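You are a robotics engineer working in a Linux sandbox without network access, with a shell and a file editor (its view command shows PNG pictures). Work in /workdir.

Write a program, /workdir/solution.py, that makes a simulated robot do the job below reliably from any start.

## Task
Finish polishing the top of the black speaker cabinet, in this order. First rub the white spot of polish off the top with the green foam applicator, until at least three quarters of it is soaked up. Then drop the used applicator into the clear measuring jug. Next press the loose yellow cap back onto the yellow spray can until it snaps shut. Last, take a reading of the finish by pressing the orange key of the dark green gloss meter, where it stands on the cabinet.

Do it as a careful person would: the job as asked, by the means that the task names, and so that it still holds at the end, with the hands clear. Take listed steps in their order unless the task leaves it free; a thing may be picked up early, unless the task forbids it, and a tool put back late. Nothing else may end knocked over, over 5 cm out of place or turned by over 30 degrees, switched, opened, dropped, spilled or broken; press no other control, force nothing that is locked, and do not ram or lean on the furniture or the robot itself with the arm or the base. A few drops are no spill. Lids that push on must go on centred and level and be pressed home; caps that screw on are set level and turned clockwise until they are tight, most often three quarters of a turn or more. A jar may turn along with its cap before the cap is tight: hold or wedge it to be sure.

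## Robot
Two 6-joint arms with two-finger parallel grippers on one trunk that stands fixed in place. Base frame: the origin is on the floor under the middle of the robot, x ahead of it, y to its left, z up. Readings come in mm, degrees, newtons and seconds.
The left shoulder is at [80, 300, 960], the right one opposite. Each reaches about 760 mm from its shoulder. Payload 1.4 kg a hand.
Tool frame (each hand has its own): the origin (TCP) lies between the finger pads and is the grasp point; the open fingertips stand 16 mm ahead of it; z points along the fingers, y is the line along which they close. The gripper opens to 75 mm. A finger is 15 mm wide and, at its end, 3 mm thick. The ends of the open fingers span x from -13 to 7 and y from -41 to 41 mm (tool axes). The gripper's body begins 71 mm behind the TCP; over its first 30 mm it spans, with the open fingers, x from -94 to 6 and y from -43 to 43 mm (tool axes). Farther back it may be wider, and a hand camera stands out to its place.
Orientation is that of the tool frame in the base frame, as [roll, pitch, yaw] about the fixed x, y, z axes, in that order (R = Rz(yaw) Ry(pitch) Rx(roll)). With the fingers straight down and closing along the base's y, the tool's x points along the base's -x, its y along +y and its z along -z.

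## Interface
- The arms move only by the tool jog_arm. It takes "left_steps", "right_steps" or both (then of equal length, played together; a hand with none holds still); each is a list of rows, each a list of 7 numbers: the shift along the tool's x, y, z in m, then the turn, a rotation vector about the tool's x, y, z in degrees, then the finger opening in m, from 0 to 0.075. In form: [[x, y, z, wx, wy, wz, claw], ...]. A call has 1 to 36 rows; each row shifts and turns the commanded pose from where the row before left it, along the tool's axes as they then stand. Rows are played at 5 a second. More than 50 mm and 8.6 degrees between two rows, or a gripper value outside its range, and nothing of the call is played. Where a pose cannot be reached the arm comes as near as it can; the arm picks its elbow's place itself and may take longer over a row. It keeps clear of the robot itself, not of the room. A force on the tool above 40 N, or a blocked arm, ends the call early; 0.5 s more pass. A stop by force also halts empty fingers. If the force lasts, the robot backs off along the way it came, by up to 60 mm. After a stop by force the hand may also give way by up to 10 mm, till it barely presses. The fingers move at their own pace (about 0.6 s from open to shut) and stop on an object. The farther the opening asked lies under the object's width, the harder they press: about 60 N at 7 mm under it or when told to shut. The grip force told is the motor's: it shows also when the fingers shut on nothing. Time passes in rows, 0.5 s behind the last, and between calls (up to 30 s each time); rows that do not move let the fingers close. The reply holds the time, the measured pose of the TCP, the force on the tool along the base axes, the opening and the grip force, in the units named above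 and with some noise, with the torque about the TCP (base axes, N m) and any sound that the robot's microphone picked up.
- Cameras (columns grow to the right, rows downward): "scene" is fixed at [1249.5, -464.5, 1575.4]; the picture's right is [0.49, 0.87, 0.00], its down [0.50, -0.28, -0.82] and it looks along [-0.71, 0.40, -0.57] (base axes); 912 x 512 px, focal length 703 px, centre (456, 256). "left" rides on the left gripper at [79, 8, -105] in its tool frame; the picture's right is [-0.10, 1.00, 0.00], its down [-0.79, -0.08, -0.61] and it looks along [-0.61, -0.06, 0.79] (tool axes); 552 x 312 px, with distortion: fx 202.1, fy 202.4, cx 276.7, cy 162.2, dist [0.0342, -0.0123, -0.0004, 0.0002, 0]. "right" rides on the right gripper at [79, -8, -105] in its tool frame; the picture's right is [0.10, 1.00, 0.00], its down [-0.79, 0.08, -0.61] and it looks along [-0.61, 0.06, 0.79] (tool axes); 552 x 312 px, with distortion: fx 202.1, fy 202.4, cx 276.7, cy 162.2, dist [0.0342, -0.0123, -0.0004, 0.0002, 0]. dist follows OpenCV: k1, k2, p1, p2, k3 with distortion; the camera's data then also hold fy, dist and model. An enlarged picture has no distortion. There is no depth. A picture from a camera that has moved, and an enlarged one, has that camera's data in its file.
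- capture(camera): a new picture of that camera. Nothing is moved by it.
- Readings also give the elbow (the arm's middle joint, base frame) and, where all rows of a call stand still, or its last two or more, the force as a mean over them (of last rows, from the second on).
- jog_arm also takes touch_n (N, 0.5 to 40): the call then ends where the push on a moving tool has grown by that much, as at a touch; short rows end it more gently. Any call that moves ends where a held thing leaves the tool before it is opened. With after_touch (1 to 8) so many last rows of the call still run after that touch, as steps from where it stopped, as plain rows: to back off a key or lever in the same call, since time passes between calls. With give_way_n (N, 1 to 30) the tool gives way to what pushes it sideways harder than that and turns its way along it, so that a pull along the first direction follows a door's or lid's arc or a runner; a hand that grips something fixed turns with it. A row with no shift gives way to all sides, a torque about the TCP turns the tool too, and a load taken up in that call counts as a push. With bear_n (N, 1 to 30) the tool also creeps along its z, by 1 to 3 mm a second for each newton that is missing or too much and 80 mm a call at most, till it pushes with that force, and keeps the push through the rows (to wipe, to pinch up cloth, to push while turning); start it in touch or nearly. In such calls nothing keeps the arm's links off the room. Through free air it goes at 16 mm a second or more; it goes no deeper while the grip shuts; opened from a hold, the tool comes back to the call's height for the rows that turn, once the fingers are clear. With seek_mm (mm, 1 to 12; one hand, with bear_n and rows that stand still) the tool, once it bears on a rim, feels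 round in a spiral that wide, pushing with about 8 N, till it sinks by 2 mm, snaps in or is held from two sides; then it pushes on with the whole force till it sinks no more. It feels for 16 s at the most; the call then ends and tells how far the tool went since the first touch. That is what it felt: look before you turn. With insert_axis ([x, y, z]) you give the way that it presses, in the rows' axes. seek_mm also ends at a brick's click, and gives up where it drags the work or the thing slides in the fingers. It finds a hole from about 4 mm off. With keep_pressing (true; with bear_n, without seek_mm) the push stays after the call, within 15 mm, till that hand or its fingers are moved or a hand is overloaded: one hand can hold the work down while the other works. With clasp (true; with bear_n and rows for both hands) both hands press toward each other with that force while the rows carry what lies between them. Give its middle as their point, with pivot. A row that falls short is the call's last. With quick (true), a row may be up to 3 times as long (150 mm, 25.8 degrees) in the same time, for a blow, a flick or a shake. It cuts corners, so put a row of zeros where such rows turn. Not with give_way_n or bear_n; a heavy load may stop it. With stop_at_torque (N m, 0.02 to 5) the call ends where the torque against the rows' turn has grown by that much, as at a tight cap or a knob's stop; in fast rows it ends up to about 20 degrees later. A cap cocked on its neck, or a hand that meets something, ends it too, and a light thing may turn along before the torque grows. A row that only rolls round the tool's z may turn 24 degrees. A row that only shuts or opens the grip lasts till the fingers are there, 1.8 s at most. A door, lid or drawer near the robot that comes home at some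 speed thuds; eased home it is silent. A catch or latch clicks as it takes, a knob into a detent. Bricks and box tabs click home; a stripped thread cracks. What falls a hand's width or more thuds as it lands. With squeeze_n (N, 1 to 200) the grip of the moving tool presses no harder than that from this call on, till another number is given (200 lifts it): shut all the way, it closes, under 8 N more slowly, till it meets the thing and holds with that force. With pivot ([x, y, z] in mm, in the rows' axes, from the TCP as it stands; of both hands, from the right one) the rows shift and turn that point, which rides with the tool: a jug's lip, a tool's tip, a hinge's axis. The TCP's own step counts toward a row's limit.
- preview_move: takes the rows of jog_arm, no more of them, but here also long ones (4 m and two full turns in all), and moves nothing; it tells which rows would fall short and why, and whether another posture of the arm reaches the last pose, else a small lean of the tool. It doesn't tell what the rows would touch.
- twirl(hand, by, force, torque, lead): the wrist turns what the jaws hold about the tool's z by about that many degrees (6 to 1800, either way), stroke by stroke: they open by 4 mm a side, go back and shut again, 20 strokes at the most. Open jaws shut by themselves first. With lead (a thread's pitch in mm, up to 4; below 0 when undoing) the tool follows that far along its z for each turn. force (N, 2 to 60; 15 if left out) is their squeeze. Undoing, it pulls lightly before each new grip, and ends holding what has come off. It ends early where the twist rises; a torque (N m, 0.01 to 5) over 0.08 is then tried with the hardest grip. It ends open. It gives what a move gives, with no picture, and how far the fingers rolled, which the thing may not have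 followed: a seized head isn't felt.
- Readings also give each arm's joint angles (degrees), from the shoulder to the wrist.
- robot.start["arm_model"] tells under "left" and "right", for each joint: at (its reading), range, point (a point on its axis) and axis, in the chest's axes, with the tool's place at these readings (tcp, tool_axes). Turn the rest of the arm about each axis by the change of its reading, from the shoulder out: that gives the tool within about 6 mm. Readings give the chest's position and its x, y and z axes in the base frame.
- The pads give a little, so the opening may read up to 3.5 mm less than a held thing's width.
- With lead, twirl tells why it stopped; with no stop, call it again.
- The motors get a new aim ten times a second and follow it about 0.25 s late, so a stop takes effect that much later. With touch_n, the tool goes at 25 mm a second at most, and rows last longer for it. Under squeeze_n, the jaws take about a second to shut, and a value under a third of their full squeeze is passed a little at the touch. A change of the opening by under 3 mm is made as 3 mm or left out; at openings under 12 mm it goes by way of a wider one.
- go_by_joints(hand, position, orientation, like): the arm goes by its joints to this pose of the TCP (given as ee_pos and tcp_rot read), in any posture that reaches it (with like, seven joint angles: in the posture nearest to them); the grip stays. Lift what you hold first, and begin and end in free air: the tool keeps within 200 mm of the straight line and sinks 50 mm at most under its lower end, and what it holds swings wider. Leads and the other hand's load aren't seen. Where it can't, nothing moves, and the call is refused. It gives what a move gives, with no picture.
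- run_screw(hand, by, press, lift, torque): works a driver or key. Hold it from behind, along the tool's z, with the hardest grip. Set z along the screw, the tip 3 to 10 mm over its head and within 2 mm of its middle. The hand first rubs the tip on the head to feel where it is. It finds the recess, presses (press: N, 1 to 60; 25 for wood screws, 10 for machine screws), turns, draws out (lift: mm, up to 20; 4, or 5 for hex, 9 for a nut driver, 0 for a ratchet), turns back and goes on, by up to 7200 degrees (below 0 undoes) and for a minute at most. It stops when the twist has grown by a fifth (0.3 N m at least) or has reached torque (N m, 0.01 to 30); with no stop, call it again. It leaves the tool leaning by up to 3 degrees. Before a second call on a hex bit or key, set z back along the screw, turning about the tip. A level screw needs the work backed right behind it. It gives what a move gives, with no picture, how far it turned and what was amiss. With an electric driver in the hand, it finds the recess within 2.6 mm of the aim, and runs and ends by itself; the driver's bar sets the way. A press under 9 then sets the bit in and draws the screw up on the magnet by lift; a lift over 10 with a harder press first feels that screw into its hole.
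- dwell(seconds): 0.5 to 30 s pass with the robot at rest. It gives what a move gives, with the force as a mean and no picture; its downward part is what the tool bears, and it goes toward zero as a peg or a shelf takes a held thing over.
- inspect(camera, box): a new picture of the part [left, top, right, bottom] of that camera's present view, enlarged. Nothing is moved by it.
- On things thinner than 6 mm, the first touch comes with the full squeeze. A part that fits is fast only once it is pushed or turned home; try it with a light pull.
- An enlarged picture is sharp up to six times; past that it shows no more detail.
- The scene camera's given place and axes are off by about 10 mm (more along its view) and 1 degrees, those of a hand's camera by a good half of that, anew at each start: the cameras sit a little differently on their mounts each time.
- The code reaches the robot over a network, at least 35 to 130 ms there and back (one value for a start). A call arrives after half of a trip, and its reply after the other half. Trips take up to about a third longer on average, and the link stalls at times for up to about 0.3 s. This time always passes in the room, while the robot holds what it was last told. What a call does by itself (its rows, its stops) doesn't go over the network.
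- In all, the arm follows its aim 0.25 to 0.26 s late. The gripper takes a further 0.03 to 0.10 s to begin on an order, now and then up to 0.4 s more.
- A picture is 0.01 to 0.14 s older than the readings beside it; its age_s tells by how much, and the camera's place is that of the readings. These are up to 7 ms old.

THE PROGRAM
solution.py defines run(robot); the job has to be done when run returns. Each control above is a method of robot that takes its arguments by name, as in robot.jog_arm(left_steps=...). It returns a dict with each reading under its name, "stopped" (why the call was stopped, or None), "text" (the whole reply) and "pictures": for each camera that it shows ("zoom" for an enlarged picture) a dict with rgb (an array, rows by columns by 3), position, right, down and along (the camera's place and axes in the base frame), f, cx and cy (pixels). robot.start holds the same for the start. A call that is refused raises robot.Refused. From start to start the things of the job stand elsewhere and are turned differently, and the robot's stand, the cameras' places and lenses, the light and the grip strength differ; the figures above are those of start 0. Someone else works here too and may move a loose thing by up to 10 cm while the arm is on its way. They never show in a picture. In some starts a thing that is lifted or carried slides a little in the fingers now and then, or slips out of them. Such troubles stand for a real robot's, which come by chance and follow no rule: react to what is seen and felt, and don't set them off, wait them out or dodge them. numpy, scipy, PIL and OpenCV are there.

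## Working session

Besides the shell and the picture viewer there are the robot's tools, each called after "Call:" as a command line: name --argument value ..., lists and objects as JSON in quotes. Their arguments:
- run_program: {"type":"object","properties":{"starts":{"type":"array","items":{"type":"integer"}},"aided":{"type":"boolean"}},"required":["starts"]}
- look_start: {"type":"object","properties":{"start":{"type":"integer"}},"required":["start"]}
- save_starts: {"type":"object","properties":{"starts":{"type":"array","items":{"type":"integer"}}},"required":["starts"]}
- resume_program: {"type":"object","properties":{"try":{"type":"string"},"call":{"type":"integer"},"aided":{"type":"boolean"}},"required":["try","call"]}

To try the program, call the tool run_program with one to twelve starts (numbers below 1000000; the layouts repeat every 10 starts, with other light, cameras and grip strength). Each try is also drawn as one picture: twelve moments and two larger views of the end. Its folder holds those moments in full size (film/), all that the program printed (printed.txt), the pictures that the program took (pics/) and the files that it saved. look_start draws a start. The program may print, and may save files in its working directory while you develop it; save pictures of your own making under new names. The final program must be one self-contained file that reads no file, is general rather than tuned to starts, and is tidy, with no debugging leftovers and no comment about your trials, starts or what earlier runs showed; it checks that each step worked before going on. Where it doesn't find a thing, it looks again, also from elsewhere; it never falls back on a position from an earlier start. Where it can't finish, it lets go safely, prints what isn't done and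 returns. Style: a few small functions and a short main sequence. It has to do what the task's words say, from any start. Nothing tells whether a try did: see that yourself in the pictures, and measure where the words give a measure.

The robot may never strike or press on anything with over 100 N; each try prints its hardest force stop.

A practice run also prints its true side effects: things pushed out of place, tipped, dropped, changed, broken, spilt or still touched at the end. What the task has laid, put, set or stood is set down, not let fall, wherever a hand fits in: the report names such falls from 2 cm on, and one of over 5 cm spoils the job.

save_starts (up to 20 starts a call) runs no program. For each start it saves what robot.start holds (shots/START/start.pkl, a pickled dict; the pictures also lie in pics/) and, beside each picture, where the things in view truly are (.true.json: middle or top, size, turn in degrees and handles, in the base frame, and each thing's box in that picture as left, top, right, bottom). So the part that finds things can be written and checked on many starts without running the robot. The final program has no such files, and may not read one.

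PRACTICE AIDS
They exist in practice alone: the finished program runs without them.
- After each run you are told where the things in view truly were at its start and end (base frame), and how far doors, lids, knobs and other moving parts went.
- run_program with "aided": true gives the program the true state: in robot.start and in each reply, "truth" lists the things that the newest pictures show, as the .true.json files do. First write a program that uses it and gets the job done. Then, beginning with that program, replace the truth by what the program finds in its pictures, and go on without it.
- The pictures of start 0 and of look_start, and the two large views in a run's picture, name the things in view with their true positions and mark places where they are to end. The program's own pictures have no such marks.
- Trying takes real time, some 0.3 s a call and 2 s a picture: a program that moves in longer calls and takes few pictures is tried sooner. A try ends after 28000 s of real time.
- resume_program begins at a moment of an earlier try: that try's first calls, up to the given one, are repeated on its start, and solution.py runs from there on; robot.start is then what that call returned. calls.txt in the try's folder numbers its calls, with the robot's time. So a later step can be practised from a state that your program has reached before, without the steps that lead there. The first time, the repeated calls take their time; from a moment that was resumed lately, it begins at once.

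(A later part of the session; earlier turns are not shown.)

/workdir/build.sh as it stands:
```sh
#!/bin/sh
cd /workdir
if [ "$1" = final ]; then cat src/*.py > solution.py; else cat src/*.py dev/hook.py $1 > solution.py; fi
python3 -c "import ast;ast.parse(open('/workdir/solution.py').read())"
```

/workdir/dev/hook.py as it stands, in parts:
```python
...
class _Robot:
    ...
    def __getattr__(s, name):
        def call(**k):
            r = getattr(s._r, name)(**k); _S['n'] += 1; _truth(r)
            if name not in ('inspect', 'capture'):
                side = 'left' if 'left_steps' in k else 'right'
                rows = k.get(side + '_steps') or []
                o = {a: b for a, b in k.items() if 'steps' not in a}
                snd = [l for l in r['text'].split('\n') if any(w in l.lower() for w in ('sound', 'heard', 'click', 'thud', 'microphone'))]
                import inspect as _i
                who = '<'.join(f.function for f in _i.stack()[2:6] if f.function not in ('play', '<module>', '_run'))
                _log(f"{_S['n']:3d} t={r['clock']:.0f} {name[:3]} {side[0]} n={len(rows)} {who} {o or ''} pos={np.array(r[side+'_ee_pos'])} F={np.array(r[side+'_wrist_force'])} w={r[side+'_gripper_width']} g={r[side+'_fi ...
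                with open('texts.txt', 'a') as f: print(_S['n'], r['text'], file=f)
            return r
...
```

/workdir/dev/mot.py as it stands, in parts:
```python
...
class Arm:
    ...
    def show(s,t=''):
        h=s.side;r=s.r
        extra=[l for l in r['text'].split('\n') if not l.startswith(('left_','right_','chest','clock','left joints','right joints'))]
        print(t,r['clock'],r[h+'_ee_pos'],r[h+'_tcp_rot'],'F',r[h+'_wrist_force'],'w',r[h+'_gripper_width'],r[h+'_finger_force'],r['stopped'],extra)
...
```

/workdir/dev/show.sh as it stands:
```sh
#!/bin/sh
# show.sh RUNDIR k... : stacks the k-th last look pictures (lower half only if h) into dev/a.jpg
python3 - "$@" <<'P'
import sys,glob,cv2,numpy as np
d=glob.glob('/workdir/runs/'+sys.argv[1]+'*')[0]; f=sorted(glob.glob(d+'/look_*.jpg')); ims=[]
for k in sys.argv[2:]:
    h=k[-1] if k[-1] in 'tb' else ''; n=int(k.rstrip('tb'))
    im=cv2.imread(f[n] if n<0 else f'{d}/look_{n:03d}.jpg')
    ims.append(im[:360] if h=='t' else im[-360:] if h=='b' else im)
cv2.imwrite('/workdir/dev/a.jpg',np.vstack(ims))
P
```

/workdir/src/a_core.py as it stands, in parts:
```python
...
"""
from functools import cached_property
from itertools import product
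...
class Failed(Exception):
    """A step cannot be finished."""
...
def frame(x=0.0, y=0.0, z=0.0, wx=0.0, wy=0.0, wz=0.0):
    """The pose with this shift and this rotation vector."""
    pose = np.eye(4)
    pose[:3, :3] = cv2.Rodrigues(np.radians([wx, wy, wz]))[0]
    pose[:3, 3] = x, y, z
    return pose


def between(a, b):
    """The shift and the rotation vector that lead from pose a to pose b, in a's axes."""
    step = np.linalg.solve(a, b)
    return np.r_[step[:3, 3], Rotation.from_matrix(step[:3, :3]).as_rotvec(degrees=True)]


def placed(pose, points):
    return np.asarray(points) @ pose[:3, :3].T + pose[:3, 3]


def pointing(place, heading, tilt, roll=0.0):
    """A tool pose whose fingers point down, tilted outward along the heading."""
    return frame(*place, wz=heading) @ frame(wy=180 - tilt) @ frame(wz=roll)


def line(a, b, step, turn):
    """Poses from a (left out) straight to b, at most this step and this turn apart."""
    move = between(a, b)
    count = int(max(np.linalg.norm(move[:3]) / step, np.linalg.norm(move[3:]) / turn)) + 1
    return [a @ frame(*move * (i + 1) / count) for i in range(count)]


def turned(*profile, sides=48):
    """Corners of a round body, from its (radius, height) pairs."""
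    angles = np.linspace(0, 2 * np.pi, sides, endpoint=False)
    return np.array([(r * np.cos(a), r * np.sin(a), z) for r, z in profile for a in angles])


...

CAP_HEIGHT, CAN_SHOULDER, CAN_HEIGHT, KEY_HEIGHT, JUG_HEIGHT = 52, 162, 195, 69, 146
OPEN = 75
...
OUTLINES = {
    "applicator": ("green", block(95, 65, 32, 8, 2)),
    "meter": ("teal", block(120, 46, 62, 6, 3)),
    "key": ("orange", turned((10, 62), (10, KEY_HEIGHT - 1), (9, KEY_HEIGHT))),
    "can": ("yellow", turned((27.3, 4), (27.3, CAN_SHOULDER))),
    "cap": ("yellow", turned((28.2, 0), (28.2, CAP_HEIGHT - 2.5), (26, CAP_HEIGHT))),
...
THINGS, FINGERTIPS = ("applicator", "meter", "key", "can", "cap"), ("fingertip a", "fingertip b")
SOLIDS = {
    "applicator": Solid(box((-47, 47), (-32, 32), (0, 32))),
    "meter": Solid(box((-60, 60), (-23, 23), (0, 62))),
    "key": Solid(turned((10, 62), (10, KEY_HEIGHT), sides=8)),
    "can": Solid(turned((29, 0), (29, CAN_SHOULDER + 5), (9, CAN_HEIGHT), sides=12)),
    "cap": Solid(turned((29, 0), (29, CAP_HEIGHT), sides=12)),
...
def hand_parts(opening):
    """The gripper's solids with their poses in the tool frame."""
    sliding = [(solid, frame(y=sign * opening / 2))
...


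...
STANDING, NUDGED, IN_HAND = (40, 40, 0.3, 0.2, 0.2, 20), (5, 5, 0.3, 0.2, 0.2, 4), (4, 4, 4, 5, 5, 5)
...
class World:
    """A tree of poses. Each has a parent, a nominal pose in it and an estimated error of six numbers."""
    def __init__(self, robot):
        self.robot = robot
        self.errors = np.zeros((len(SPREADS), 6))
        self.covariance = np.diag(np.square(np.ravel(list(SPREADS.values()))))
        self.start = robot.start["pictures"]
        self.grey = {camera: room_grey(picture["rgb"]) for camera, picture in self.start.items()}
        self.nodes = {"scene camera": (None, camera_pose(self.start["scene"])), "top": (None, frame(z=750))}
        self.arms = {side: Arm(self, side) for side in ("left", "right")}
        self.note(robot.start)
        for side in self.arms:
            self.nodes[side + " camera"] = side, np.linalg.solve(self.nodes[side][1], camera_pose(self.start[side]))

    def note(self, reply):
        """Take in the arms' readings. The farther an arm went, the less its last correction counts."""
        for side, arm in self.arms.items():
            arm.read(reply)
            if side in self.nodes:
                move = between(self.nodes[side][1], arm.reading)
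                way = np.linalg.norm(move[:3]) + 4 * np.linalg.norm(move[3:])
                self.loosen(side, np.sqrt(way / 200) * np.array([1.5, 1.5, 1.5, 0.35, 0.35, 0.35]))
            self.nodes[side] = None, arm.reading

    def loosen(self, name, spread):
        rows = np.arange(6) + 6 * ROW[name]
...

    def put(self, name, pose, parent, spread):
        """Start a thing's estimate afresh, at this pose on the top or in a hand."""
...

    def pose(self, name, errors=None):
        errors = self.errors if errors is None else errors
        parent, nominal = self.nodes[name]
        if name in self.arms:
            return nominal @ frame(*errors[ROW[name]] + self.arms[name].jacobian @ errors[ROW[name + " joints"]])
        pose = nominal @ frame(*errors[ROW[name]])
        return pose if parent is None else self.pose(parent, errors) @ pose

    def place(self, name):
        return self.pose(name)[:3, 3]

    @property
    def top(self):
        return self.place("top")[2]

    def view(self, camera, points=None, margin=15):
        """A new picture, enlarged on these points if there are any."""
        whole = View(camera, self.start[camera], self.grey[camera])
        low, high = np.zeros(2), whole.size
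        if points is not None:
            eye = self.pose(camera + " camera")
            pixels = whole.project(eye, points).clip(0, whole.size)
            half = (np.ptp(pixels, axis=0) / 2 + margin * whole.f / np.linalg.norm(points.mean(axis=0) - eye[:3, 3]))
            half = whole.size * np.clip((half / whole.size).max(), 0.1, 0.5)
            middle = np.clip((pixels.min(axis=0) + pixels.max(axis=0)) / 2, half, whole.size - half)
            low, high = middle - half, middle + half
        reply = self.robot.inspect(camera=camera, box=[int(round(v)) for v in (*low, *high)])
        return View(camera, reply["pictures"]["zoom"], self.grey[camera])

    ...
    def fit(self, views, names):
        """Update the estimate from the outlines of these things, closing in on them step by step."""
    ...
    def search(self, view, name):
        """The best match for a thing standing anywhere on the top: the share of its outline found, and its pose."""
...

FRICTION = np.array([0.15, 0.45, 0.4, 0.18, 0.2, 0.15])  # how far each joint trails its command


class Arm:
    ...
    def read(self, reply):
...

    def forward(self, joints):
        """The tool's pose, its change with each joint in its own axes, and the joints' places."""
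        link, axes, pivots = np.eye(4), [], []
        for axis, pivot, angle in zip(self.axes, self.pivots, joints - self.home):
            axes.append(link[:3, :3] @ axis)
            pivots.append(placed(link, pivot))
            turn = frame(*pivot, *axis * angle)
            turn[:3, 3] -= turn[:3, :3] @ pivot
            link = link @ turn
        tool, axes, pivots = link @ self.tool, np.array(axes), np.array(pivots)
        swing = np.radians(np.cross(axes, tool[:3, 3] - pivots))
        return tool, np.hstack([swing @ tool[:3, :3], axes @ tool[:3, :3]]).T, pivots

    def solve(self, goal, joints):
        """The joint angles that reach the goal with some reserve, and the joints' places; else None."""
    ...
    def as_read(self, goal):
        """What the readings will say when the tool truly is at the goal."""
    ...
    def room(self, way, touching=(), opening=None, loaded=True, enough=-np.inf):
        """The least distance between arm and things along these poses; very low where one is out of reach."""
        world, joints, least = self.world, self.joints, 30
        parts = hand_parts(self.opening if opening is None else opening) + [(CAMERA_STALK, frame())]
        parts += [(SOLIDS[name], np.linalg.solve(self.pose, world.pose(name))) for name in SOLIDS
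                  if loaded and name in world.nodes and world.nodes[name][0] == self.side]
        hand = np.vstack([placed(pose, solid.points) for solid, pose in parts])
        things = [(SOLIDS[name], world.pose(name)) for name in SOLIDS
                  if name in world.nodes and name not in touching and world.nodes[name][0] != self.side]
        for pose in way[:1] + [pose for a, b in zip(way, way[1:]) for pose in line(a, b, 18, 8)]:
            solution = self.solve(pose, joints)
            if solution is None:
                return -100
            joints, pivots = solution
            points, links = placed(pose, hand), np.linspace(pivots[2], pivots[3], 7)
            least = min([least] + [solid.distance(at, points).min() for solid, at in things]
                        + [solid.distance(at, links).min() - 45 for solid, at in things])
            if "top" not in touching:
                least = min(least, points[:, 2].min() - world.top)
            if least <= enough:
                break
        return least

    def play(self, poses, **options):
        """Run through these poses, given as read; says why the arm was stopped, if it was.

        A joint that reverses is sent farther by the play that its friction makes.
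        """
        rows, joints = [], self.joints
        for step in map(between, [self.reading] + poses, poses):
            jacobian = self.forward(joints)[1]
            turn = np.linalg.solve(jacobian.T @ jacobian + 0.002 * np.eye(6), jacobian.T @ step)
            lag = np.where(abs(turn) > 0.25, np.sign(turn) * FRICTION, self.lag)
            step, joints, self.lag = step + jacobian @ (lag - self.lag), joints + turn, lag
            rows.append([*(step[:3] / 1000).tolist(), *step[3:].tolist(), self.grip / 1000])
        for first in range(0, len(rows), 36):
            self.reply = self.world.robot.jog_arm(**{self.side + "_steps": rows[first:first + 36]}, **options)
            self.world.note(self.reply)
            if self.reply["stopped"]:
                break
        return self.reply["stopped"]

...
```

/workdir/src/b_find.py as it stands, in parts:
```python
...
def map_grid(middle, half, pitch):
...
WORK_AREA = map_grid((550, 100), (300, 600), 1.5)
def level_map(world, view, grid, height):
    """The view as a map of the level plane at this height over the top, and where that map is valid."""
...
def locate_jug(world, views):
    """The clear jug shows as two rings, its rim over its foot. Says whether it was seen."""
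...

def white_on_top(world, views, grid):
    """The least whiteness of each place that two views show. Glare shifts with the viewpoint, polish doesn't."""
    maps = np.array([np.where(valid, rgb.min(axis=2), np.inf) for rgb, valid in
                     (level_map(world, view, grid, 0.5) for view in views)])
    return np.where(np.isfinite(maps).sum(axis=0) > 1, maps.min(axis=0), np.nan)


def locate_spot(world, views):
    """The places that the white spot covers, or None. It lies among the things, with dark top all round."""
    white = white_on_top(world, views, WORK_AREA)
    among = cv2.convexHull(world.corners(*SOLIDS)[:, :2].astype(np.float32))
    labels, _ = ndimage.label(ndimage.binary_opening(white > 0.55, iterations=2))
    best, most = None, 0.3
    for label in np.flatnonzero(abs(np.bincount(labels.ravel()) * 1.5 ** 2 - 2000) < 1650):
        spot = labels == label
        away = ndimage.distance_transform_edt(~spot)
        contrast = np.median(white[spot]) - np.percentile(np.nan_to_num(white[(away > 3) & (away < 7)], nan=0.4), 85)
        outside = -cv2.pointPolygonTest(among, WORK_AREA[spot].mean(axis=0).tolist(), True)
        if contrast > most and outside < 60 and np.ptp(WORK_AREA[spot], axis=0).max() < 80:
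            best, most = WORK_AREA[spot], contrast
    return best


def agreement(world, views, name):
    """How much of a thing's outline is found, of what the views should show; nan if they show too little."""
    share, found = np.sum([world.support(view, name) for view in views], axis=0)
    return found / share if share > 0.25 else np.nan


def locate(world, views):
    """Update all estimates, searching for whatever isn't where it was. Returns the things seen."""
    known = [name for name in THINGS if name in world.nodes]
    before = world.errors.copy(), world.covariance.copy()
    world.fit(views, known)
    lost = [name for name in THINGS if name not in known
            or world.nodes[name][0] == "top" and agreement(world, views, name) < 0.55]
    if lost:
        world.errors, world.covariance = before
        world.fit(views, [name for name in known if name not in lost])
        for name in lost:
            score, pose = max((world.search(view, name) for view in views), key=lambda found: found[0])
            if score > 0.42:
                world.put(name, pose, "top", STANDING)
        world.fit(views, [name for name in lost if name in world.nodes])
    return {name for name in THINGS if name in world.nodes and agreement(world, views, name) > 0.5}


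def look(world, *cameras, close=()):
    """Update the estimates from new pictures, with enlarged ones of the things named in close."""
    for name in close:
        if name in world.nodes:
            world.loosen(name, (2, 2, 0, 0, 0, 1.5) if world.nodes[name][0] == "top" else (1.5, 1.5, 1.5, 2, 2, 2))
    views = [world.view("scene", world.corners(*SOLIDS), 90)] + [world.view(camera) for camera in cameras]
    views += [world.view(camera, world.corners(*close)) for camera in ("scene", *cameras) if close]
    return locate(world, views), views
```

```bash
cd /workdir; python3 - <<'E'
s=open('/workdir/src/a_core.py').read()
a=s.index('    def play(self')
s=s[:a]+'''    def send(self, steps, **options):
        """Shift and turn the commanded pose by these steps, in the tool's axes."""
        rows = [[*(step[:3] / 1000).tolist(), *step[3:].tolist(), self.grip / 1000] for step in steps]
        for first in range(0, len(rows), 36):
            reply = self.world.call("jog_arm", **{self.side + "_steps": rows[first:first + 36]}, **options)
            self.world.note(reply)
            if reply["stopped"]:
                raise Failed(f"the {self.side} arm was stopped ({reply['stopped']})")

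    def play(self, poses):
        """Run through these poses. A joint that reverses is sent farther by as much as it trails."""
        poses, steps, joints = [self.as_read(pose) for pose in poses], [], self.joints
        for a, b in zip([self.reading] + poses, poses):
            for step in divided(a, b, 20):
                jacobian = self.forward(joints)[1]
                turn = np.linalg.solve(jacobian.T @ jacobian + 0.002 * np.eye(6), jacobian.T @ step)
                lag = np.where(abs(turn) > 0.25, np.sign(turn) * FRICTION, self.lag)
                steps.append(step + jacobian @ (lag - self.lag))
                joints, self.lag = joints + turn, lag
        self.send(steps)

    def settle(self, goal, within=1.3):
        """Go straight to the goal and work off what friction leaves of the way."""
        self.play(line(self.pose, goal, 10, 3))
        for _ in range(6):
            miss = between(self.pose, goal)
            if np.linalg.norm(miss) < within:
                break
            self.send([0.8 * miss.clip(-5, 5)])

    def set_grip(self, opening, **options):
        self.grip = opening
        self.send(np.zeros((2, 6)), **options)

    @contextmanager
    def pressing(self, forces, enough):
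        """Push straight down with each of these forces in turn, till it is enough, and ease off afterwards.

        The joints are springs, so the command leads by what they yield; the tool's place and attitude are held.
        """
        start, aim, borne = self.pose, self.reading, 0
        for force in forces:
            down = np.r_[-self.pose[2, :3], 0, 0, 0]
            miss = between(self.pose, start)
            step = 0.6 * (miss - down * (down @ miss)).clip(-4, 4)
            step += self.jacobian @ (self.jacobian.T @ down / STIFFNESS) * (force - borne)
            self.send([step / 2] * 2)
            aim, borne = aim @ frame(*step), force
            if enough():
                break
        lead = between(self.reading, aim)
        yield
        self.send(divided(frame(*lead), frame(), 12))

    def travel(self, goal):
        """Go to the goal by a way that keeps clear of everything, and with a load keeps over the cabinet."""
        def lifted(pose, up, back):
            inward = self.pivots[0, :2] - pose[:2, 3]
            return [frame(*inward / np.linalg.norm(inward) * back, up) @ pose] if up or back else []

        def length(way):
            return sum(np.linalg.norm(a[:3, 3] - b[:3, 3]) for a, b in zip(way, way[1:]))

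        start = self.pose
        rise = goal[2, 3] - start[2, 3]
        ways = []
        for backs in ((0,), (60, 130)) if self.load else ((0, 60, 130),):
            leaving, arriving = ([*product({0, 40, 80, 140, 200, max(level, 0), max(level + 30, 0)}, {0, *backs})]
                                 for level in (rise, -rise))
            ways += sorted(([start] + lifted(start, *a) + lifted(goal, *b) + [goal] for a, b in product(leaving, arriving)), key=length)
        wanted = min(22, self.room([start]) - 2, self.room([goal]) - 2)
        best, most = None, min(3, wanted - 3)
        for way in ways:
            room = self.room(way, enough=most)
            if room > most:
                best, most = way, room
            if best and most >= wanted:
                break
        if best is None:
            raise Failed(f"the {self.side} arm finds no clear way")
        for pose in best[1:]:
            self.play(line(self.pose, pose, 60, 15))
'''
s=s.replace('''FRICTION = np.array([0.15, 0.45, 0.4, 0.18, 0.2, 0.15])  # how far each joint trails its command
''','''FRICTION = np.array([0.15, 0.45, 0.4, 0.18, 0.2, 0.15])  # how far each joint trails its command
STIFFNESS = np.array([85, 85, 85, 12, 12, 12]) * 1000 * np.radians(1) ** 2  # N m per radian, in N mm per square degree
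''')
s=s.replace('''def turned(*profile''','''def divided(a, b, step):
    """The way from a to b as short steps, each in the axes that the one before leaves."""
    poses = line(a, b, step, 5)
    return list(map(between, [a] + poses, poses))


def turned(*profile''')
s=s.replace("from functools import cached_property","from contextlib import contextmanager\nfrom functools import cached_property")
s=s.replace('''        self.robot = robot
        self.errors''','''        self.robot, self.heard = robot, ""
        self.errors''')
s=s.replace('''    def note(self, reply):''','''    def call(self, control, **arguments):
        try:
            reply = getattr(self.robot, control)(**arguments)
        except self.robot.Refused as refusal:
            raise Failed(f"{control} was refused ({refusal})") from refusal
        self.heard += "".join(row for row in reply["text"].splitlines() if row.startswith("heard"))
        return reply

    def note(self, reply):''')
s=s.replace('reply = self.robot.inspect(camera=camera, box=','reply = self.call("inspect", camera=camera, box=')
s=s.replace('''    def forward(self, joints):''','''    @property
    def load(self):
        """The name of the thing in the hand, if there is one."""
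        return next((name for name, (parent, _) in self.world.nodes.items() if parent == self.side and name in THINGS), None)

    def forward(self, joints):''')
s=s.replace('''        parts += [(SOLIDS[name], np.linalg.solve(self.pose, world.pose(name))) for name in SOLIDS
                  if loaded and name in world.nodes and world.nodes[name][0] == self.side]
''','''        if loaded and self.load:
            parts.append((SOLIDS[self.load], np.linalg.solve(self.pose, world.pose(self.load))))
''')
s=s.replace("if name in world.nodes and name not in touching and world.nodes[name][0] != self.side]","if name in world.nodes and name not in (*touching, self.load)]")
s=s.replace('''    def pose(self, name, errors=None):''','''    def copy(self):
        return self.errors.copy(), self.covariance.copy(), dict(self.nodes)

    def restore(self, copy):
        self.errors, self.covariance, self.nodes = copy

    def pose(self, name, errors=None):''')
s=s.replace("CAP_HEIGHT, CAN_SHOULDER, CAN_HEIGHT, KEY_HEIGHT, JUG_HEIGHT = 52, 162, 195, 69, 146","CAP_HEIGHT, CAN_SHOULDER, CAP_SEAT, CAN_HEIGHT, KEY_HEIGHT, JUG_HEIGHT = 52, 162, 164, 195, 69, 146")
open('/workdir/src/a_core.py','w').write(s)

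s=open('/workdir/src/b_find.py').read()
a=s.index('def locate(world'); 
s=s[:a]+'''def locate(world, views):
    """Update all estimates, searching for whatever isn't where it was. Returns the things seen."""
    known, before = [name for name in THINGS if name in world.nodes], world.copy()
    world.fit(views, known)
    doubted = {name: agreement(world, views, name) if name in known else 0 for name in THINGS}
    doubted = {name: agreed for name, agreed in doubted.items() if agreed < 0.6}
    if doubted:
        world.restore(before)
        world.fit(views, [name for name in known if name not in doubted])
    for name, agreed in doubted.items():
        before = world.copy()
        if name in known and world.nodes[name][0] != "top":
            world.loosen(name, (10, 10, 10, 12, 12, 12))
        else:
            score, pose = max((world.search(view, name) for view in views), key=lambda found: found[0])
            if score > 0.4:
                world.put(name, pose, "top", STANDING)
        if name in world.nodes:
            world.fit(views, [name])
            if not agreement(world, views, name) > max(0.5, agreed - 0.05):
                world.restore(before)
    return {name for name in THINGS if name in world.nodes and agreement(world, views, name) > 0.5}


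def look(world, *cameras, close=()):
    """Update the estimates from new pictures, with enlarged ones of the things named in close."""
    close = [name for name in close if name in world.nodes]
    for name in close:
        world.loosen(name, NUDGED if world.nodes[name][0] == "top" else IN_HAND)
    views = [world.view("scene", world.corners(*SOLIDS), 90)] + [world.view(camera) for camera in cameras]
    views += [world.view(camera, world.corners(*close)) for camera in ("scene", *cameras) if close]
    return locate(world, views), views
'''
s=s.replace('''    maps = np.array([np.where(valid, rgb.min(axis=2), np.inf) for rgb, valid in
                     (level_map(world, view, grid, 0.5) for view in views)])
    return np.where(np.isfinite(maps).sum(axis=0) > 1, maps.min(axis=0), np.nan)
''','''    maps = np.array([np.where(valid, rgb.min(axis=2), np.inf) for rgb, valid in
                     (level_map(world, view, grid, 0.5) for view in views)])
    return np.where(np.isfinite(maps).sum(axis=0) >= witnesses, maps.min(axis=0), np.nan)
''').replace('''def white_on_top(world, views, grid):
    """The least whiteness of each place that two views show. Glare''','''def white_on_top(world, views, grid, witnesses):
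    """The least whiteness of each place that enough views show. Glare''').replace("white_on_top(world, views, WORK_AREA)","white_on_top(world, views, WORK_AREA, 2)")
s=s.replace('''def agreement(''','''def polish_left(world, spot):
    """The share of the spot that is still white or cannot be seen, counting smears beside it too."""
    grid = map_grid(spot.mean(axis=0), (36, 36), 1.5)
    corners = np.c_[grid[::47, ::47].reshape(-1, 2), np.full(4, world.top)]
    white = white_on_top(world, [world.view(camera, corners) for camera in ("scene", *world.arms)], grid, 1)
    inside = np.linalg.norm(grid[:, :, None] - spot, axis=-1).min(axis=-1) < 1.5
    return (np.sum(white > 0.4) + np.isnan(white[inside]).sum()) / len(spot)


def agreement(''')
open('/workdir/src/b_find.py','w').write(s)
E
sed -i 's/STANDING, NUDGED, IN_HAND = .*/STANDING, NUDGED, IN_HAND = (40, 40, 0.3, 0.2, 0.2, 20), (2.5, 2.5, 0.1, 0.1, 0.1, 2), (3, 3, 3, 4, 4, 4)/' src/a_core.py
cat > src/c_job.py <<'E'


# ---------------------------------------------------------------- looking round and picking up

def bearing(arm, place):
    """The heading from the arm's shoulder to a place."""
    x, y = place[:2] - arm.pivots[0, :2]
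    return np.degrees(np.arctan2(y, x))


def nearer(world, place):
    return min(world.arms.values(), key=lambda arm: np.linalg.norm(arm.pivots[0, :2] - place[:2]))


def attitude(pose):
    """The heading and the tilt of a tool pose."""
    return np.degrees(np.arctan2(-pose[0, 1], pose[1, 1])), np.degrees(np.arctan2(-pose[2, 0], -pose[2, 2]))


def backed(pose, up, back):
    return frame(z=up) @ pose @ frame(z=-back)


def choose(arm, ways, what, wanted, **options):
    """The first of these ways that has the wanted room, else the one with the most."""
    best, most = None, 0
    for way in ways:
        room = arm.room(way, enough=most, **options)
        if room > most:
            best, most = way, room
        if most >= wanted:
            break
    if best is None:
        raise Failed(f"the {arm.side} arm has no room to {what}")
    return best


def stand_back(world, arm, place, turn=0):
    """Bring a hand to where it is clear of everything and its camera overlooks this place."""
    heading = bearing(arm, place) + turn
    foot = frame(*place[:2], world.top, wz=heading)
    poses = [[pointing(placed(foot, (-back, 0, up)), heading, tilt)]
             for up, back, tilt in product((250, 290), (170, 120, 70, 220), (25, 35))]
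    arm.travel(choose(arm, poses, "stand back", 28)[0])


def survey(world):
    """Find the things and the spot, and tune the estimates of the cameras and arms on them."""
    locate(world, [world.view("scene")])
    locate_jug(world, look(world, *world.arms)[1])
    for turn in (0, 20, -20):
        for arm, names in zip(world.arms.values(), (("applicator", "jug"), ("can", "cap"))):
            corners = world.corners(*names) if set(names) & set(world.nodes) else arm.pivots[:1] + [480, 0, 0]
            stand_back(world, arm, corners.mean(axis=0), turn)
            tips = placed(arm.pose, np.vstack([OUTLINES[tip][1] for tip in FINGERTIPS]))
            world.fit([world.view(arm.side, tips)], FINGERTIPS)
        seen, views = look(world, *world.arms)
        jug, spot = locate_jug(world, views), locate_spot(world, views)
        if jug and spot is not None and len(seen) == len(THINGS):
            return spot
    raise Failed("not everything could be found")


def find(world, arm, name):
    """See a thing afresh; if it doesn't show from here, look from elsewhere."""
    for turn in (None, 0, 25, -25):
        if turn is not None:
            stand_back(world, arm, world.corners(name if name in world.nodes else "meter").mean(axis=0), turn)
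        if name in look(world, arm.side, close=[name])[0]:
            return
    raise Failed(f"the {name} is not to be seen")


def close_in(world, arm, name, way):
    """Go along a way that ends at a thing, looking before each leg. Returns the end, corrected by what was seen."""
    relative = [np.linalg.solve(world.pose(name), pose) for pose in way]
    arm.travel(way[0])
    for leg, planned in zip(relative[1:], way[1:]):
        before = arm.pose
        find(world, arm, name)
        goal = world.pose(name) @ leg
        if max(np.linalg.norm(between(planned, goal)), np.linalg.norm(between(before, arm.pose))) > 15:
            raise Failed(f"the {name} is not where it was")
        arm.settle(goal, 1.3 if leg is relative[-1] else 4)
    return goal


def holds(world, arm):
    """Whether the load is still between the fingers; if it has slipped out, it has to be found again."""
    if arm.load and arm.opening < 20:
        del world.nodes[arm.load]
    return bool(arm.load)


def take(world, arm, name, grasps, squeeze, wanted):
    """Pick a thing up, unless it is in the hand already, and see how it sits there."""
    if not holds(world, arm):
        arm.set_grip(OPEN)
        if name not in world.nodes:
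            find(world, arm, name)
        ways = ([backed(grasp, 35, 55), backed(grasp, 12, 25), grasp] for grasp in grasps(world, arm))
        grasp = close_in(world, arm, name, choose(arm, ways, f"take the {name}", wanted, touching=(name, "top")))
        arm.set_grip(0, squeeze_n=squeeze)
        arm.taken_from = world.pose(name)
        world.put(name, arm.taken_from, arm.side, IN_HAND)
        arm.play(line(grasp, backed(grasp, 35, 0), 10, 5))
    if not holds(world, arm) or name not in look(world, arm.side, close=[name])[0]:
        raise Failed(f"the {name} is not held well")


# ---------------------------------------------------------------- the four steps

def applicator_grasps(world, arm):
    """Grasps across the applicator's width, leaning aside more and more in case something stands close."""
    pose = world.pose("applicator")
    lengthwise = np.degrees(np.arctan2(pose[1, 0], pose[0, 0]))
    heading = lengthwise - 180 * round((lengthwise - bearing(arm, pose[:3, 3])) / 180)
    return [frame(*pose[:3, 3], wz=heading) @ frame(shift, 0, 21 + abs(lean) / 2, wx=lean) @ pointing((0, 0, 0), 0, tilt)
            for lean, shift, tilt in product((0, 4, -4, 8, -8, 13, -13), (0, -12, 12), (45, 35, 25))]


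def wipe_spot(world, spot):
    arm = nearer(world, (spot.mean(axis=0) + world.place("jug")[:2]) / 2)
    take(world, arm, "applicator", applicator_grasps, squeeze=9, wanted=7)
    heading, tilt = attitude(arm.pose)
    offset = np.linalg.solve(frame(*arm.pose[:3, 3], wz=heading), world.pose("applicator"))[:3, 3]
    oval = np.array([(24 * np.sin(a), 12 * np.cos(a), 0) for a in np.linspace(0, 2 * np.pi, 13)])
    ways = ([frame(*spot.mean(axis=0), world.top, wz=heading + turn) @ pointing(size * point - offset, 0, tilt) for point in oval]
            for size, turn in product((1, 0.6), (0, 15, -15, 30, -30, 50, -50)))
    way = choose(arm, ways, "rub the spot", 8, touching=("top",))
    arm.travel(backed(way[0], 35, 0))
    arm.settle(way[0], 4)
    with arm.pressing((2, 3.5, 4.5), lambda: arm.pose[2, 3] < world.top + 20):
        sunk = frame(z=arm.pose[2, 3] - way[0][2, 3])
        arm.play([sunk @ pose for pose in way[1:]] * 6)
    arm.play([backed(way[0], 50, 0), backed(way[0], 70, 35)])
    look(world, arm.side)
    if polish_left(world, spot) > 0.1:
        raise Failed("too much polish is left")


def drop_poses(world, arm):
    """Tool poses that hold the applicator end down, close over the jug's mouth, the best first."""
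    jug, held = world.place("jug"), np.linalg.solve(arm.pose, world.pose("applicator"))
    hand = np.vstack([placed(pose, solid.corners) for solid, pose in hand_parts(OPEN)])
    ranked = []
    for turn, tilt, roll in product(range(-80, 81, 20), range(30, 101, 10), range(-180, 180, 20)):
        pose = pointing((0, 0, 0), bearing(arm, jug) + turn, tilt, roll)
        slant, middle = np.degrees(np.arccos(abs((pose @ held)[2, 0]))), placed(pose @ held, (0, 0, 16))
        up = JUG_HEIGHT + 10 - placed(pose, hand)[:, 2].min()
        if slant < 48:
            cost = up + middle[2] + 1.5 * slant + np.linalg.norm(between(arm.pose, pose)[3:]) / 4
            ranked.append((cost, frame(*jug + [*-middle[:2], up]) @ pose))
    return [pose for _, pose in sorted(ranked, key=lambda entry: entry[0])]


def drop_applicator(world):
    arm = next((arm for arm in world.arms.values() if arm.load), nearer(world, world.place("jug")))
    take(world, arm, "applicator", applicator_grasps, squeeze=9, wanted=7)
    ways = ([backed(pose, 60, 0), pose] for pose in drop_poses(world, arm))
    above, pose = choose(arm, ways, "reach over the jug", 8, opening=OPEN, loaded=False)
    arm.travel(above)
    if not locate_jug(world, look(world, arm.side, close=["applicator", "jug"])[1]):
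        raise Failed("the jug is not to be seen")
    middle = placed(pose @ np.linalg.solve(arm.pose, world.pose("applicator")), (0, 0, 16))
    miss = world.place("jug")[:2] - middle[:2]
    if np.linalg.norm(miss) > 25:
        raise Failed("the jug is not where it was")
    arm.settle(frame(*miss) @ pose, 3)
    arm.set_grip(OPEN)
    del world.nodes["applicator"]
    arm.play([above])
    look(world, arm.side, close=["jug"])
    stand_back(world, arm, world.place("jug"))


def cap_grasps(world, arm):
    place = world.place("cap") + [0, 0, 30]
    return [pointing(place, bearing(arm, place) + turn, tilt)
            for turn, tilt in product((0, 12, -12, 24, -24, 36, -36, 50, -50, 65, -65), (36, 44, 28))]


def over_can(world, arm, height, heading):
    """The tool pose that holds the cap level, with its rim at this height on the can's axis."""
    grip = np.linalg.solve(world.pose("cap"), arm.pose)
    return frame(*world.place("can") + [0, 0, height], wz=heading - attitude(grip)[0]) @ grip


def cap_can(world):
    arm = nearer(world, world.place("can"))
    take(world, arm, "cap", cap_grasps, squeeze=18, wanted=16)
    ways = ([over_can(world, arm, height, bearing(arm, world.place("can")) + turn) for height in (CAN_HEIGHT + 25, CAP_SEAT)]
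            for turn in (0, 15, -15, 30, -30))
    above = choose(arm, ways, "reach over the can", 16, touching=("can",))[0]
    heading = attitude(above)[0]
    arm.travel(above)
    world.heard = ""
    for height in (CAN_HEIGHT + 6, CAN_HEIGHT - 12, CAP_SEAT + 2):
        if not {"cap", "can"} <= look(world, arm.side, close=["cap", "can"])[0]:
            raise Failed("the cap and the can are not both to be seen")
        goal = over_can(world, arm, height, heading)
        if np.linalg.norm((goal - arm.pose)[:2, 3]) > (25 if height > CAN_HEIGHT else 10):
            raise Failed("the cap is not over the can")
        arm.settle(goal)
    arm.set_grip(0, squeeze_n=45)
    with arm.pressing(range(2, 33, 2), lambda: "snap" in world.heard):
        pass
    if "snap" not in world.heard:
        raise Failed("the cap did not snap shut")
    arm.set_grip(OPEN)
    world.put("cap", frame(*world.place("can") + [0, 0, CAP_SEAT]), "can", NUDGED)
    arm.play([backed(arm.pose, 55, 30)])
    look(world, arm.side, close=["cap", "can"])


def take_reading(world):
    arm = nearer(world, world.place("key"))
    key = world.place("key") + [0, 0, KEY_HEIGHT]
    pokes = (pointing(key, bearing(arm, key) + turn, tilt) @ frame(-7, 0, -16)
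             for turn, tilt in product((0, 15, -15, 30, -30, 45, -45, 60, -60), (36, 44, 28)))
    ways = ([backed(poke, 50, 10), backed(poke, 15, 0), backed(poke, 1, 0)] for poke in pokes)
    way = choose(arm, ways, "reach the key", 16, touching=("key", "meter"), opening=0)
    arm.set_grip(0, squeeze_n=20)
    close_in(world, arm, "key", way)
    with arm.pressing(range(1, 13, 1), lambda: print(placed(arm.pose, (7, 0, 16)) - world.place("key"), world.heard)):
        look(world, arm.side, close=["meter"])
    arm.play([way[0]])
    stand_back(world, arm, key)
    look(world, arm.side, close=["meter"])


def persist(step, world, *arguments):
    """Do a step, beginning it again from what the pictures then show when something goes wrong."""
    for tries_left in range(5, -1, -1):
        try:
            return step(world, *arguments)
        except Failed as failure:
            print("setback:", failure)
            if not tries_left:
                raise
            for arm in world.arms.values():
                if arm.pose[2, 3] < world.top + CAN_HEIGHT + 40:
                    arm.play([backed(arm.pose, 45, 0)])


def run(robot):
    world = World(robot)
    spot = survey(world)
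    persist(wipe_spot, world, spot)
    persist(drop_applicator, world)
    persist(cap_can, world)
    persist(take_reading, world)
E
sed -i "s/if f.function not in ('play', '<module>', '_run'))/if f.function not in ('play', 'send', 'call', 'persist', 'run', '__enter__', '__exit__', '<module>', '_run'))/; s/_i.stack()\[2:6\]/_i.stack()[2:7]/" dev/hook.py
./build.sh
```

```text
(no output)
```

Call:
run_program --starts '[1]' --aided true

```text
start 1: the program ran to its end; ended at 190 s after 177 calls; force stops 0; side effects: none; picture: runs/013_start1/film.png
truly, at the start (base frame, mm): green foam applicator middle [540.0, 220.0, 767.0]; measuring jug middle [540.0, 365.0, 823.0], turned 90.0 degrees; furniture polish can middle [466.0, -117.0, 847.0], turned -106.0 degrees; orange meter key middle [573.0, -30.0, 816.0], slid to -0.0 (shut 0.0, open 3.0); masking disc middle [542.0, 271.0, 747.0], turned 90.0 degrees; masking disc middle [543.0, 478.0, 747.0], turned 127.0 degrees; lid middle [600.0, -140.0, 776.0], turned 90.0 degrees; gloss meter middle [540.0, -30.0, 781.0], turned 90.0 degrees; masked speaker cabinet middle [542.0, 355.0, 584.0], turned 90.0 degrees; masking disc middle [543.0, 684.0, 747.0], turned 164.0 degrees
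truly, at the end (base frame, mm): green foam applicator middle [539.0, 346.0, 802.0]; measuring jug middle [540.0, 365.0, 823.0], turned 90.0 degrees; furniture polish can middle [466.0, -118.0, 847.0], turned -106.0 degrees; orange meter key middle [573.0, -30.0, 816.0], slid to -0.0 (shut 0.0, open 3.0); lid middle [466.0, -118.0, 940.0], turned 60.0 degrees; gloss meter middle [540.0, -30.0, 781.0], turned 90.0 degrees; masking disc middle [542.0, 271.0, 747.0], turned 90.0 degrees; masking disc middle [543.0, 478.0, 747.0], turned 127.0 degrees
truly, parts that move: orange meter key slides from 0 (shut) to 3 (open) mm: -0 at the start, -0 to 3 on the way, -0 at the end
[ 0.3 -0.4 68.5] heard: snap
[-0.2 -0.3 67.2] heard: snap
[-0.2 -0.1 65.4] heard: snapheard: click
[-0.5 -0.  65.1] heard: snapheard: click
[-0.7 -0.  64.5] heard: snapheard: click
[-1.   0.2 64.5] heard: snapheard: click
[-0.6 -0.4 63.8] heard: snapheard: click
[-1.5  0.3 63.7] heard: snapheard: click
[-1.6  0.2 63.4] heard: snapheard: click
[-1.6  0.2 63.3] heard: snapheard: click
[-1.4 -0.1 63. ] heard: snapheard: click
[-2.   0.8 62.9] heard: snapheard: click
```

```bash
cd /workdir; cat > dev/log.sh <<'E'
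#!/bin/sh
# log.sh RUN [from] [to]
awk -v a=${2:-0} -v b=${3:-9999} '($1+0>=a && $1+0<=b) || $1+0==0' /workdir/runs/$1*/log.txt | sed 's/ jog / /; s/\[ */[/g; s/  */ /g; s/ | jug.*//; s/pos=//; s/ | /|/g; s/ t=[0-9]*//' | cut -c1-${W:-150}
E
chmod +x dev/log.sh; dev/log.sh 013 20
```

```text
 23 LOOK app 1.00 [4,-3,4]|met 0.91 [5,-3,5]|key 0.96 [4,-2,5]|can 0.68 [5,-3,5]|cap 1.00 [5,-3,4]
 24 l n=4 settle<close_in<take [539.8 221.5 766.5] F=[-3.9 0.3 2.7] w=74.9 g=0.0 
 25 l n=1 settle<close_in<take<wipe_spot [542.9 222.2 767.5] F=[1.8 -1.5 0.5] w=74.9 g=0.0 
 26 l n=1 settle<close_in<take<wipe_spot [544.3 223.8 767.7] F=[-2.9 0.1 2.7] w=74.9 g=0.2 
 27 l n=1 settle<close_in<take<wipe_spot [544. 225.1 767.8] F=[-2.2 0.9 1.3] w=74.9 g=0.0 
 28 l n=1 settle<close_in<take<wipe_spot [543.5 224.9 767.4] F=[-0.7 -0.7 2. ] w=74.9 g=0.0 
 29 l n=1 settle<close_in<take<wipe_spot [541. 225.2 765.9] F=[2.4 -2. 0. ] w=74.9 g=0.1 
 30 l n=2 set_grip<take<wipe_spot {'squeeze_n': 9} [540.1 226. 764.8] F=[-3.2 -0.3 1.7] w=50.4 g=5.4 
 31 l n=4 take<wipe_spot [537.1 224.8 795.1] F=[0.7 -0.1 -2.2] w=50.2 g=5.4 
 35 LOOK app 0.93 [5,-2,2]|met 0.96 [5,-3,5]|key 0.98 [5,-2,5]|can 0.68 [5,-3,5]|cap 1.00 [5,-3,4]
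 36 l n=9 travel<wipe_spot [543.4 95.2 808. ] F=[2. -0.4 -0.1] w=50.2 g=5.6 
 37 l n=5 settle<wipe_spot [538.7 96.8 765.9] F=[-3.5 1.4 2.7] w=50.2 g=5.0 
 38 l n=2 pressing<wipe_spot [538.2 97.6 763.4] F=[-1.2 1.4 3.7] w=50.4 g=6.3 
 39 l n=36 wipe_spot [541.8 91.5 762.6] F=[-7.1 2.5 3.6] w=50.4 g=5.5 
 40 l n=36 wipe_spot [542.8 91.3 763.1] F=[-6. 0.4 3.9] w=50.4 g=6.0 
 41 l n=2 pressing<wipe_spot [546.5 90.9 765.7] F=[-5.9 2.9 2.3] w=50.2 g=5.5 
 42 l n=6 wipe_spot [516.5 97.6 855.4] F=[4.1 -1.9 -1.5] w=50.2 g=5.1 
 44 LOOK app 0.95 [5,-1,3]|met 0.86 [5,-3,5]|key 1.00 [5,-1,5]|can 0.68 [5,-3,5]|cap 0.86 [6,-3,4]
 51 LOOK app 0.94 [5,-1,3]|met 0.86 [5,-2,5]|key 1.00 [5,-1,5]|can 0.67 [6,-3,5]|cap 0.85 [6,-3,4]
 52 l n=27 travel<drop_applicator [536.1 346.1 1022.8] F=[6.6 -3.6 1.3] w=50.2 g=5.1 
 53 l n=2 travel<drop_applicator [534.7 347.8 984. ] F=[-5.4 1.3 -2.5] w=50.2 g=5.4 
 57 LOOK app 0.98 [5,0,4]|met 1.00 [5,-3,4]|key 1.00 [5,-2,5]|can 0.70 [5,-3,5]|cap 1.00 [6,-3,4]
 58 l n=7 settle<drop_applicator [546. 345.6 929.2] F=[-2.9 1.2 1.4] w=50.2 g=5.3 
 59 l n=1 settle<drop_applicator [542.8 346.5 923. ] F=[0.1 -1. 2.3] w=50.2 g=5.7 
 60 l n=2 set_grip<drop_applicator [542.2 346.1 923.4] F=[-2.4 -0.3 -0.1] w=74.9 g=0.1 ['heard: thud']
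 61 l n=4 drop_applicator [538.6 345.4 982.5] F=[-0.3 0.4 -3. ] w=74.9 g=0.1 
 65 LOOK met 1.00 [5,-2,4]|key 1.00 [5,-1,5]|can 0.67 [5,-3,5]|cap 1.00 [6,-3,4]
 66 l n=27 travel<stand_back<drop_applicator [372.7 330.2 1001. ] F=[3.5 -0.2 2.7] w=74.9 g=0.0 
 67 r n=2 set_grip<take<cap_can [356.9 -182.1 988.2] F=[1.7 0.3 0.3] w=74.9 g=0.1 
 68 r n=12 travel<close_in<take [581. -170.6 992.8] F=[-3.4 0.4 1.8] w=74.9 g=0.1 
 69 r n=9 travel<close_in<take [578.7 -171. 853.7] F=[0.5 0.3 3.3] w=74.9 g=0.1 
 73 LOOK met 0.91 [6,-2,4]|key 1.00 [5,-1,4]|can 0.62 [6,-2,4]|cap 1.00 [6,-2,3]
 74 r n=6 settle<close_in<take [586.8 -160.2 798.8] F=[-11.7 -1.2 0.5] w=74.9 g=0.0 
 75 r n=1 settle<close_in<take<cap_can [589.8 -158.6 800.6] F=[8.5 1.1 -0.1] w=74.9 g=0.2 
 76 r n=1 settle<close_in<take<cap_can [589. -158.7 800.8] F=[7.1 -0.5 -1.6] w=74.9 g=0.1 
 77 r n=1 settle<close_in<take<cap_can [588.6 -158.2 801.4] F=[-1.3 -1.7 -1.8] w=74.9 g=0.0 
 78 r n=1 settle<close_in<take<cap_can [588.9 -156.7 802.8] F=[-0.1 -1.5 -2.4] w=74.9 g=0.0 
 79 r n=1 settle<close_in<take<cap_can [591.6 -156.9 808. ] F=[4.1 -0.2 -1.2] w=74.9 g=0.1 
 83 LOOK met 0.88 [6,-2,4]|key 1.00 [5,-1,5]|can 0.59 [6,-2,4]|cap 1.00 [7,0,3]
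 84 r n=4 settle<close_in<take [604.6 -139.4 793. ] F=[-8.7 -2.1 1. ] w=74.9 g=0.1 
 85 r n=1 settle<close_in<take<cap_can [603.8 -138.3 789.2] F=[-11.6 -2. 1.2] w=74.9 g=0.0 
 86 r n=1 settle<close_in<take<cap_can [603. -138.3 782.2] F=[-3.8 0. 1.3] w=74.9 g=0.1 
 87 r n=1 settle<close_in<take<cap_can [603.9 -138.1 782.3] F=[1.9 -0.3 1.2] w=74.9 g=0.0 
 88 r n=1 settle<close_in<take<cap_can [600.3 -139.5 775.1] F=[-6.5 -1.6 -0.4] w=74.9 g=0.0 
 89 r n=1 settle<close_in<take<cap_can [598.2 -140.4 770.7] F=[5.4 1.1 0.1] w=74.9 g=0.0 
 90 r n=1 settle<close_in<take<cap_can [597.8 -141.7 769.2] F=[3.8 1.8 -1. ] w=74.9 g=0.0 
 91 r n=2 set_grip<take<cap_can {'squeeze_n': 18} [595.9 -141.7 765.8] F=[-3.8 0.1 0.8] w=53.0 g=14.0 
 92 r n=4 take<cap_can [601.5 -142.2 815.6] F=[11.6 2.2 -0.8] w=52.8 g=14.5 
 96 LOOK met 0.86 [6,-2,4]|key 1.00 [6,-1,5]|can 0.27 [6,-2,4]|cap 0.99 [11,5,0]
 97 r n=2 travel<cap_can [599.7 -143. 852.9] F=[0.6 1.4 -2.2] w=52.8 g=14.5 
 98 r n=15 travel<cap_can [466.4 -127. 1070. ] F=[1.4 0.4 -1.5] w=52.8 g=14.7 
 99 r n=6 travel<cap_can [459.3 -128.8 987.3] F=[4.8 1.2 3.1] w=52.8 g=14.7 
103 LOOK met 0.94 [7,-1,4]|key 1.00 [7,0,5]|can 0.80 [8,-2,4]|cap 0.97 [8,1,6]
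104 r n=3 settle<cap_can [465.4 -125.5 960.7] F=[0.9 -1.8 1.4] w=54.0 g=22.7 
108 LOOK met 0.95 [7,-1,4]|key 1.00 [7,0,5]|can 0.80 [8,-2,4]|cap 1.00 [8,0,6]
109 r n=2 settle<cap_can [466. -122.2 942.8] F=[2.3 -0.7 3.3] w=55.7 g=16.9 
110 r n=1 settle<cap_can [465.3 -124.2 939.1] F=[-6.3 -3. -1.8] w=55.7 g=16.9 
111 r n=1 settle<cap_can [466.3 -124.5 939.2] F=[-4.4 -0.5 -2. ] w=55.7 g=16.8 
112 r n=1 settle<cap_can [464.9 -124.1 939.2] F=[-0.7 -0.2 -1.2] w=55.7 g=16.8 
113 r n=1 settle<cap_can [465.6 -124.6 940.1] F=[1.2 0.1 -1. ] w=55.7 g=16.5 
114 r n=1 settle<cap_can [465.3 -124.3 941.7] F=[1.8 0.6 -1.1] w=55.7 g=16.8 
118 LOOK met 0.92 [7,-1,4]|key 1.00 [7,0,5]|can 0.82 [7,-2,4]|cap 0.98 [8,0,5]
119 r n=2 settle<cap_can [466.6 -122.8 934.4] F=[3.8 0.7 2. ] w=55.7 g=17.3 
120 r n=1 settle<cap_can [466.1 -123.4 928.9] F=[-4.7 -0.9 -1.1] w=55.7 g=16.9 
121 r n=1 settle<cap_can [465.8 -123. 927.2] F=[-3.1 -1.8 -0.5] w=55.7 g=16.5 
122 r n=1 settle<cap_can [465.8 -123.1 926.9] F=[-6.6 -2.1 -1.1] w=55.7 g=17.0 
123 r n=2 set_grip<cap_can {'squeeze_n': 45} [465.9 -123.3 927. ] F=[-0.6 -0.7 -0.5] w=55.4 g=40.5 
124 r n=2 pressing<cap_can [465.9 -123.8 926.5] F=[-3.9 -1.1 1. ] w=55.4 g=40.5 
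125 r n=2 pressing<cap_can [465.2 -122.3 926.2] F=[-2.4 -1.3 4.3] w=55.4 g=40.0 
126 r n=2 pressing<cap_can [465.2 -123.4 925.6] F=[-1.1 -0.7 5.3] w=55.4 g=40.2 
127 r n=2 pressing<cap_can [465.2 -123.4 924.4] F=[2.7 0.4 8.4] w=55.4 g=40.3 
128 r n=2 pressing<cap_can [464.8 -123.4 924. ] F=[0.4 0.4 9.9] w=55.4 g=40.8 
129 r n=2 pressing<cap_can [465.3 -124.4 923.2] F=[-3.1 -0.8 9.8] w=55.4 g=40.8 
130 r n=2 pressing<cap_can [464. -124.2 922.5] F=[0.9 0. 13.5] w=55.4 g=40.6 ['heard: snap']
131 r n=7 pressing<cap_can [465.1 -123.7 925.1] F=[-1.9 -0.2 1.1] w=55.4 g=40.5 
132 r n=2 set_grip<cap_can [464.7 -124.2 924.7] F=[-1.9 -0.2 0.2] w=74.9 g=0.0 
133 r n=4 cap_can [449.7 -129.7 1000.7] F=[-0.1 -0.2 -3.1] w=74.9 g=0.1 
137 LOOK met 0.93 [7,-1,3]|key 1.00 [7,-1,4]|can 0.35 [7,-1,3]|cap 0.80 [8,-1,3]
138 r n=2 set_grip<take_reading {'squeeze_n': 20} [449. -130.4 1003.8] F=[-0.4 0.8 -2. ] w=0.0 g=0.0 
139 r n=6 travel<close_in<take_reading [516.8 -65.5 1004.8] F=[-9.3 -6.4 -5.1] w=0.0 g=0.1 
140 r n=9 travel<close_in<take_reading [567.9 -35.2 883.3] F=[-5. -2.6 1.4] w=0.0 g=0.1 
144 LOOK met 0.99 [8,0,3]|key 1.00 [8,0,3]|can 0.36 [9,0,3]|cap 0.80 [9,0,3]
145 r n=4 settle<close_in<take_reading [573.4 -34.3 843.5] F=[6.4 4.8 1.9] w=0.0 g=0.0 
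149 LOOK met 0.97 [7,-1,2]|key 1.00 [8,0,3]|can 0.34 [8,0,2]|cap 0.80 [9,-1,2]
150 r n=2 settle<close_in<take_reading [573.2 -36.8 830.8] F=[-5.7 -2.5 0.8] w=0.0 g=0.2 
151 r n=1 settle<close_in<take_reading [573.9 -37. 831.1] F=[2.2 2.4 2.1] w=0.0 g=0.4 
152 r n=1 settle<close_in<take_reading [574. -37.1 831. ] F=[-3.7 -0.1 1. ] w=0.0 g=0.1 
153 r n=1 settle<close_in<take_reading [574.7 -37. 832.3] F=[-11.6 -6.1 -0.6] w=0.0 g=0.0 
154 r n=2 pressing<take_reading [575.4 -37.9 831.8] F=[-8.9 -4.6 0.9] w=0.0 g=0.0 
155 r n=2 pressing<take_reading [574.8 -37.7 830.5] F=[3.2 2.1 3.3] w=0.0 g=0.1 
156 r n=2 pressing<take_reading [574.8 -37.6 828.7] F=[5.8 5.2 5.2] w=0.0 g=0.0 ['heard: click']
157 r n=2 pressing<take_reading [574.5 -37.5 828.4] F=[4.9 3.4 4.8] w=0.0 g=0.0 
158 r n=2 pressing<take_reading [574.3 -37.5 827.8] F=[-4.4 -3. 4.4] w=0.0 g=0.1 
159 r n=2 pressing<take_reading [574. -37.3 827.8] F=[2.8 0.3 6.2] w=0.0 g=0.1 
160 r n=2 pressing<take_reading [574.3 -37.9 827.1] F=[3.2 1.8 9.4] w=0.0 g=0.0 
161 r n=2 pressing<take_reading [573.5 -37.2 827. ] F=[2.2 1.5 8.1] w=0.0 g=0.0 
162 r n=2 pressing<take_reading [573.4 -37.3 826.7] F=[-2.5 -1.9 7.6] w=0.0 g=0.0 
163 r n=2 pressing<take_reading [573.4 -37.2 826.6] F=[-5.6 -2.1 8.7] w=0.0 g=0.1 
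164 r n=2 pressing<take_reading [573.5 -37.6 826.3] F=[0.6 1. 11.5] w=0.0 g=0.1 
165 r n=2 pressing<take_reading [572.9 -36.7 826.1] F=[-2.7 -1.8 11. ] w=0.0 g=0.0 
169 LOOK met 0.99 [7,-1,2]|key 0.92 [8,0,6]|can 0.36 [8,0,2]|cap 0.69 [9,-1,2]
170 r n=7 pressing<take_reading [575.5 -37.1 830.7] F=[7.3 4.8 2.3] w=0.0 g=0.0 
171 r n=3 take_reading [570. -39.3 879.1] F=[-0.6 -0.7 -2.3] w=0.0 g=0.1 
172 r n=2 travel<stand_back<take_reading [570.5 -39.2 920.8] F=[-7.9 -5.7 -2.1] w=0.0 g=0.1 
173 r n=7 travel<stand_back<take_reading [514.6 -65.1 989.9] F=[6.5 2.5 1.2] w=0.0 g=0.0 
177 LOOK met 0.99 [8,0,2]|key 0.84 [8,0,3]|can 0.37 [9,0,2]|cap 0.78 [9,-1,2]
real time 426
```

```bash
cd /workdir; dev/show.sh 013 44t 118b 137b 177b
```

```text
(no output)
```

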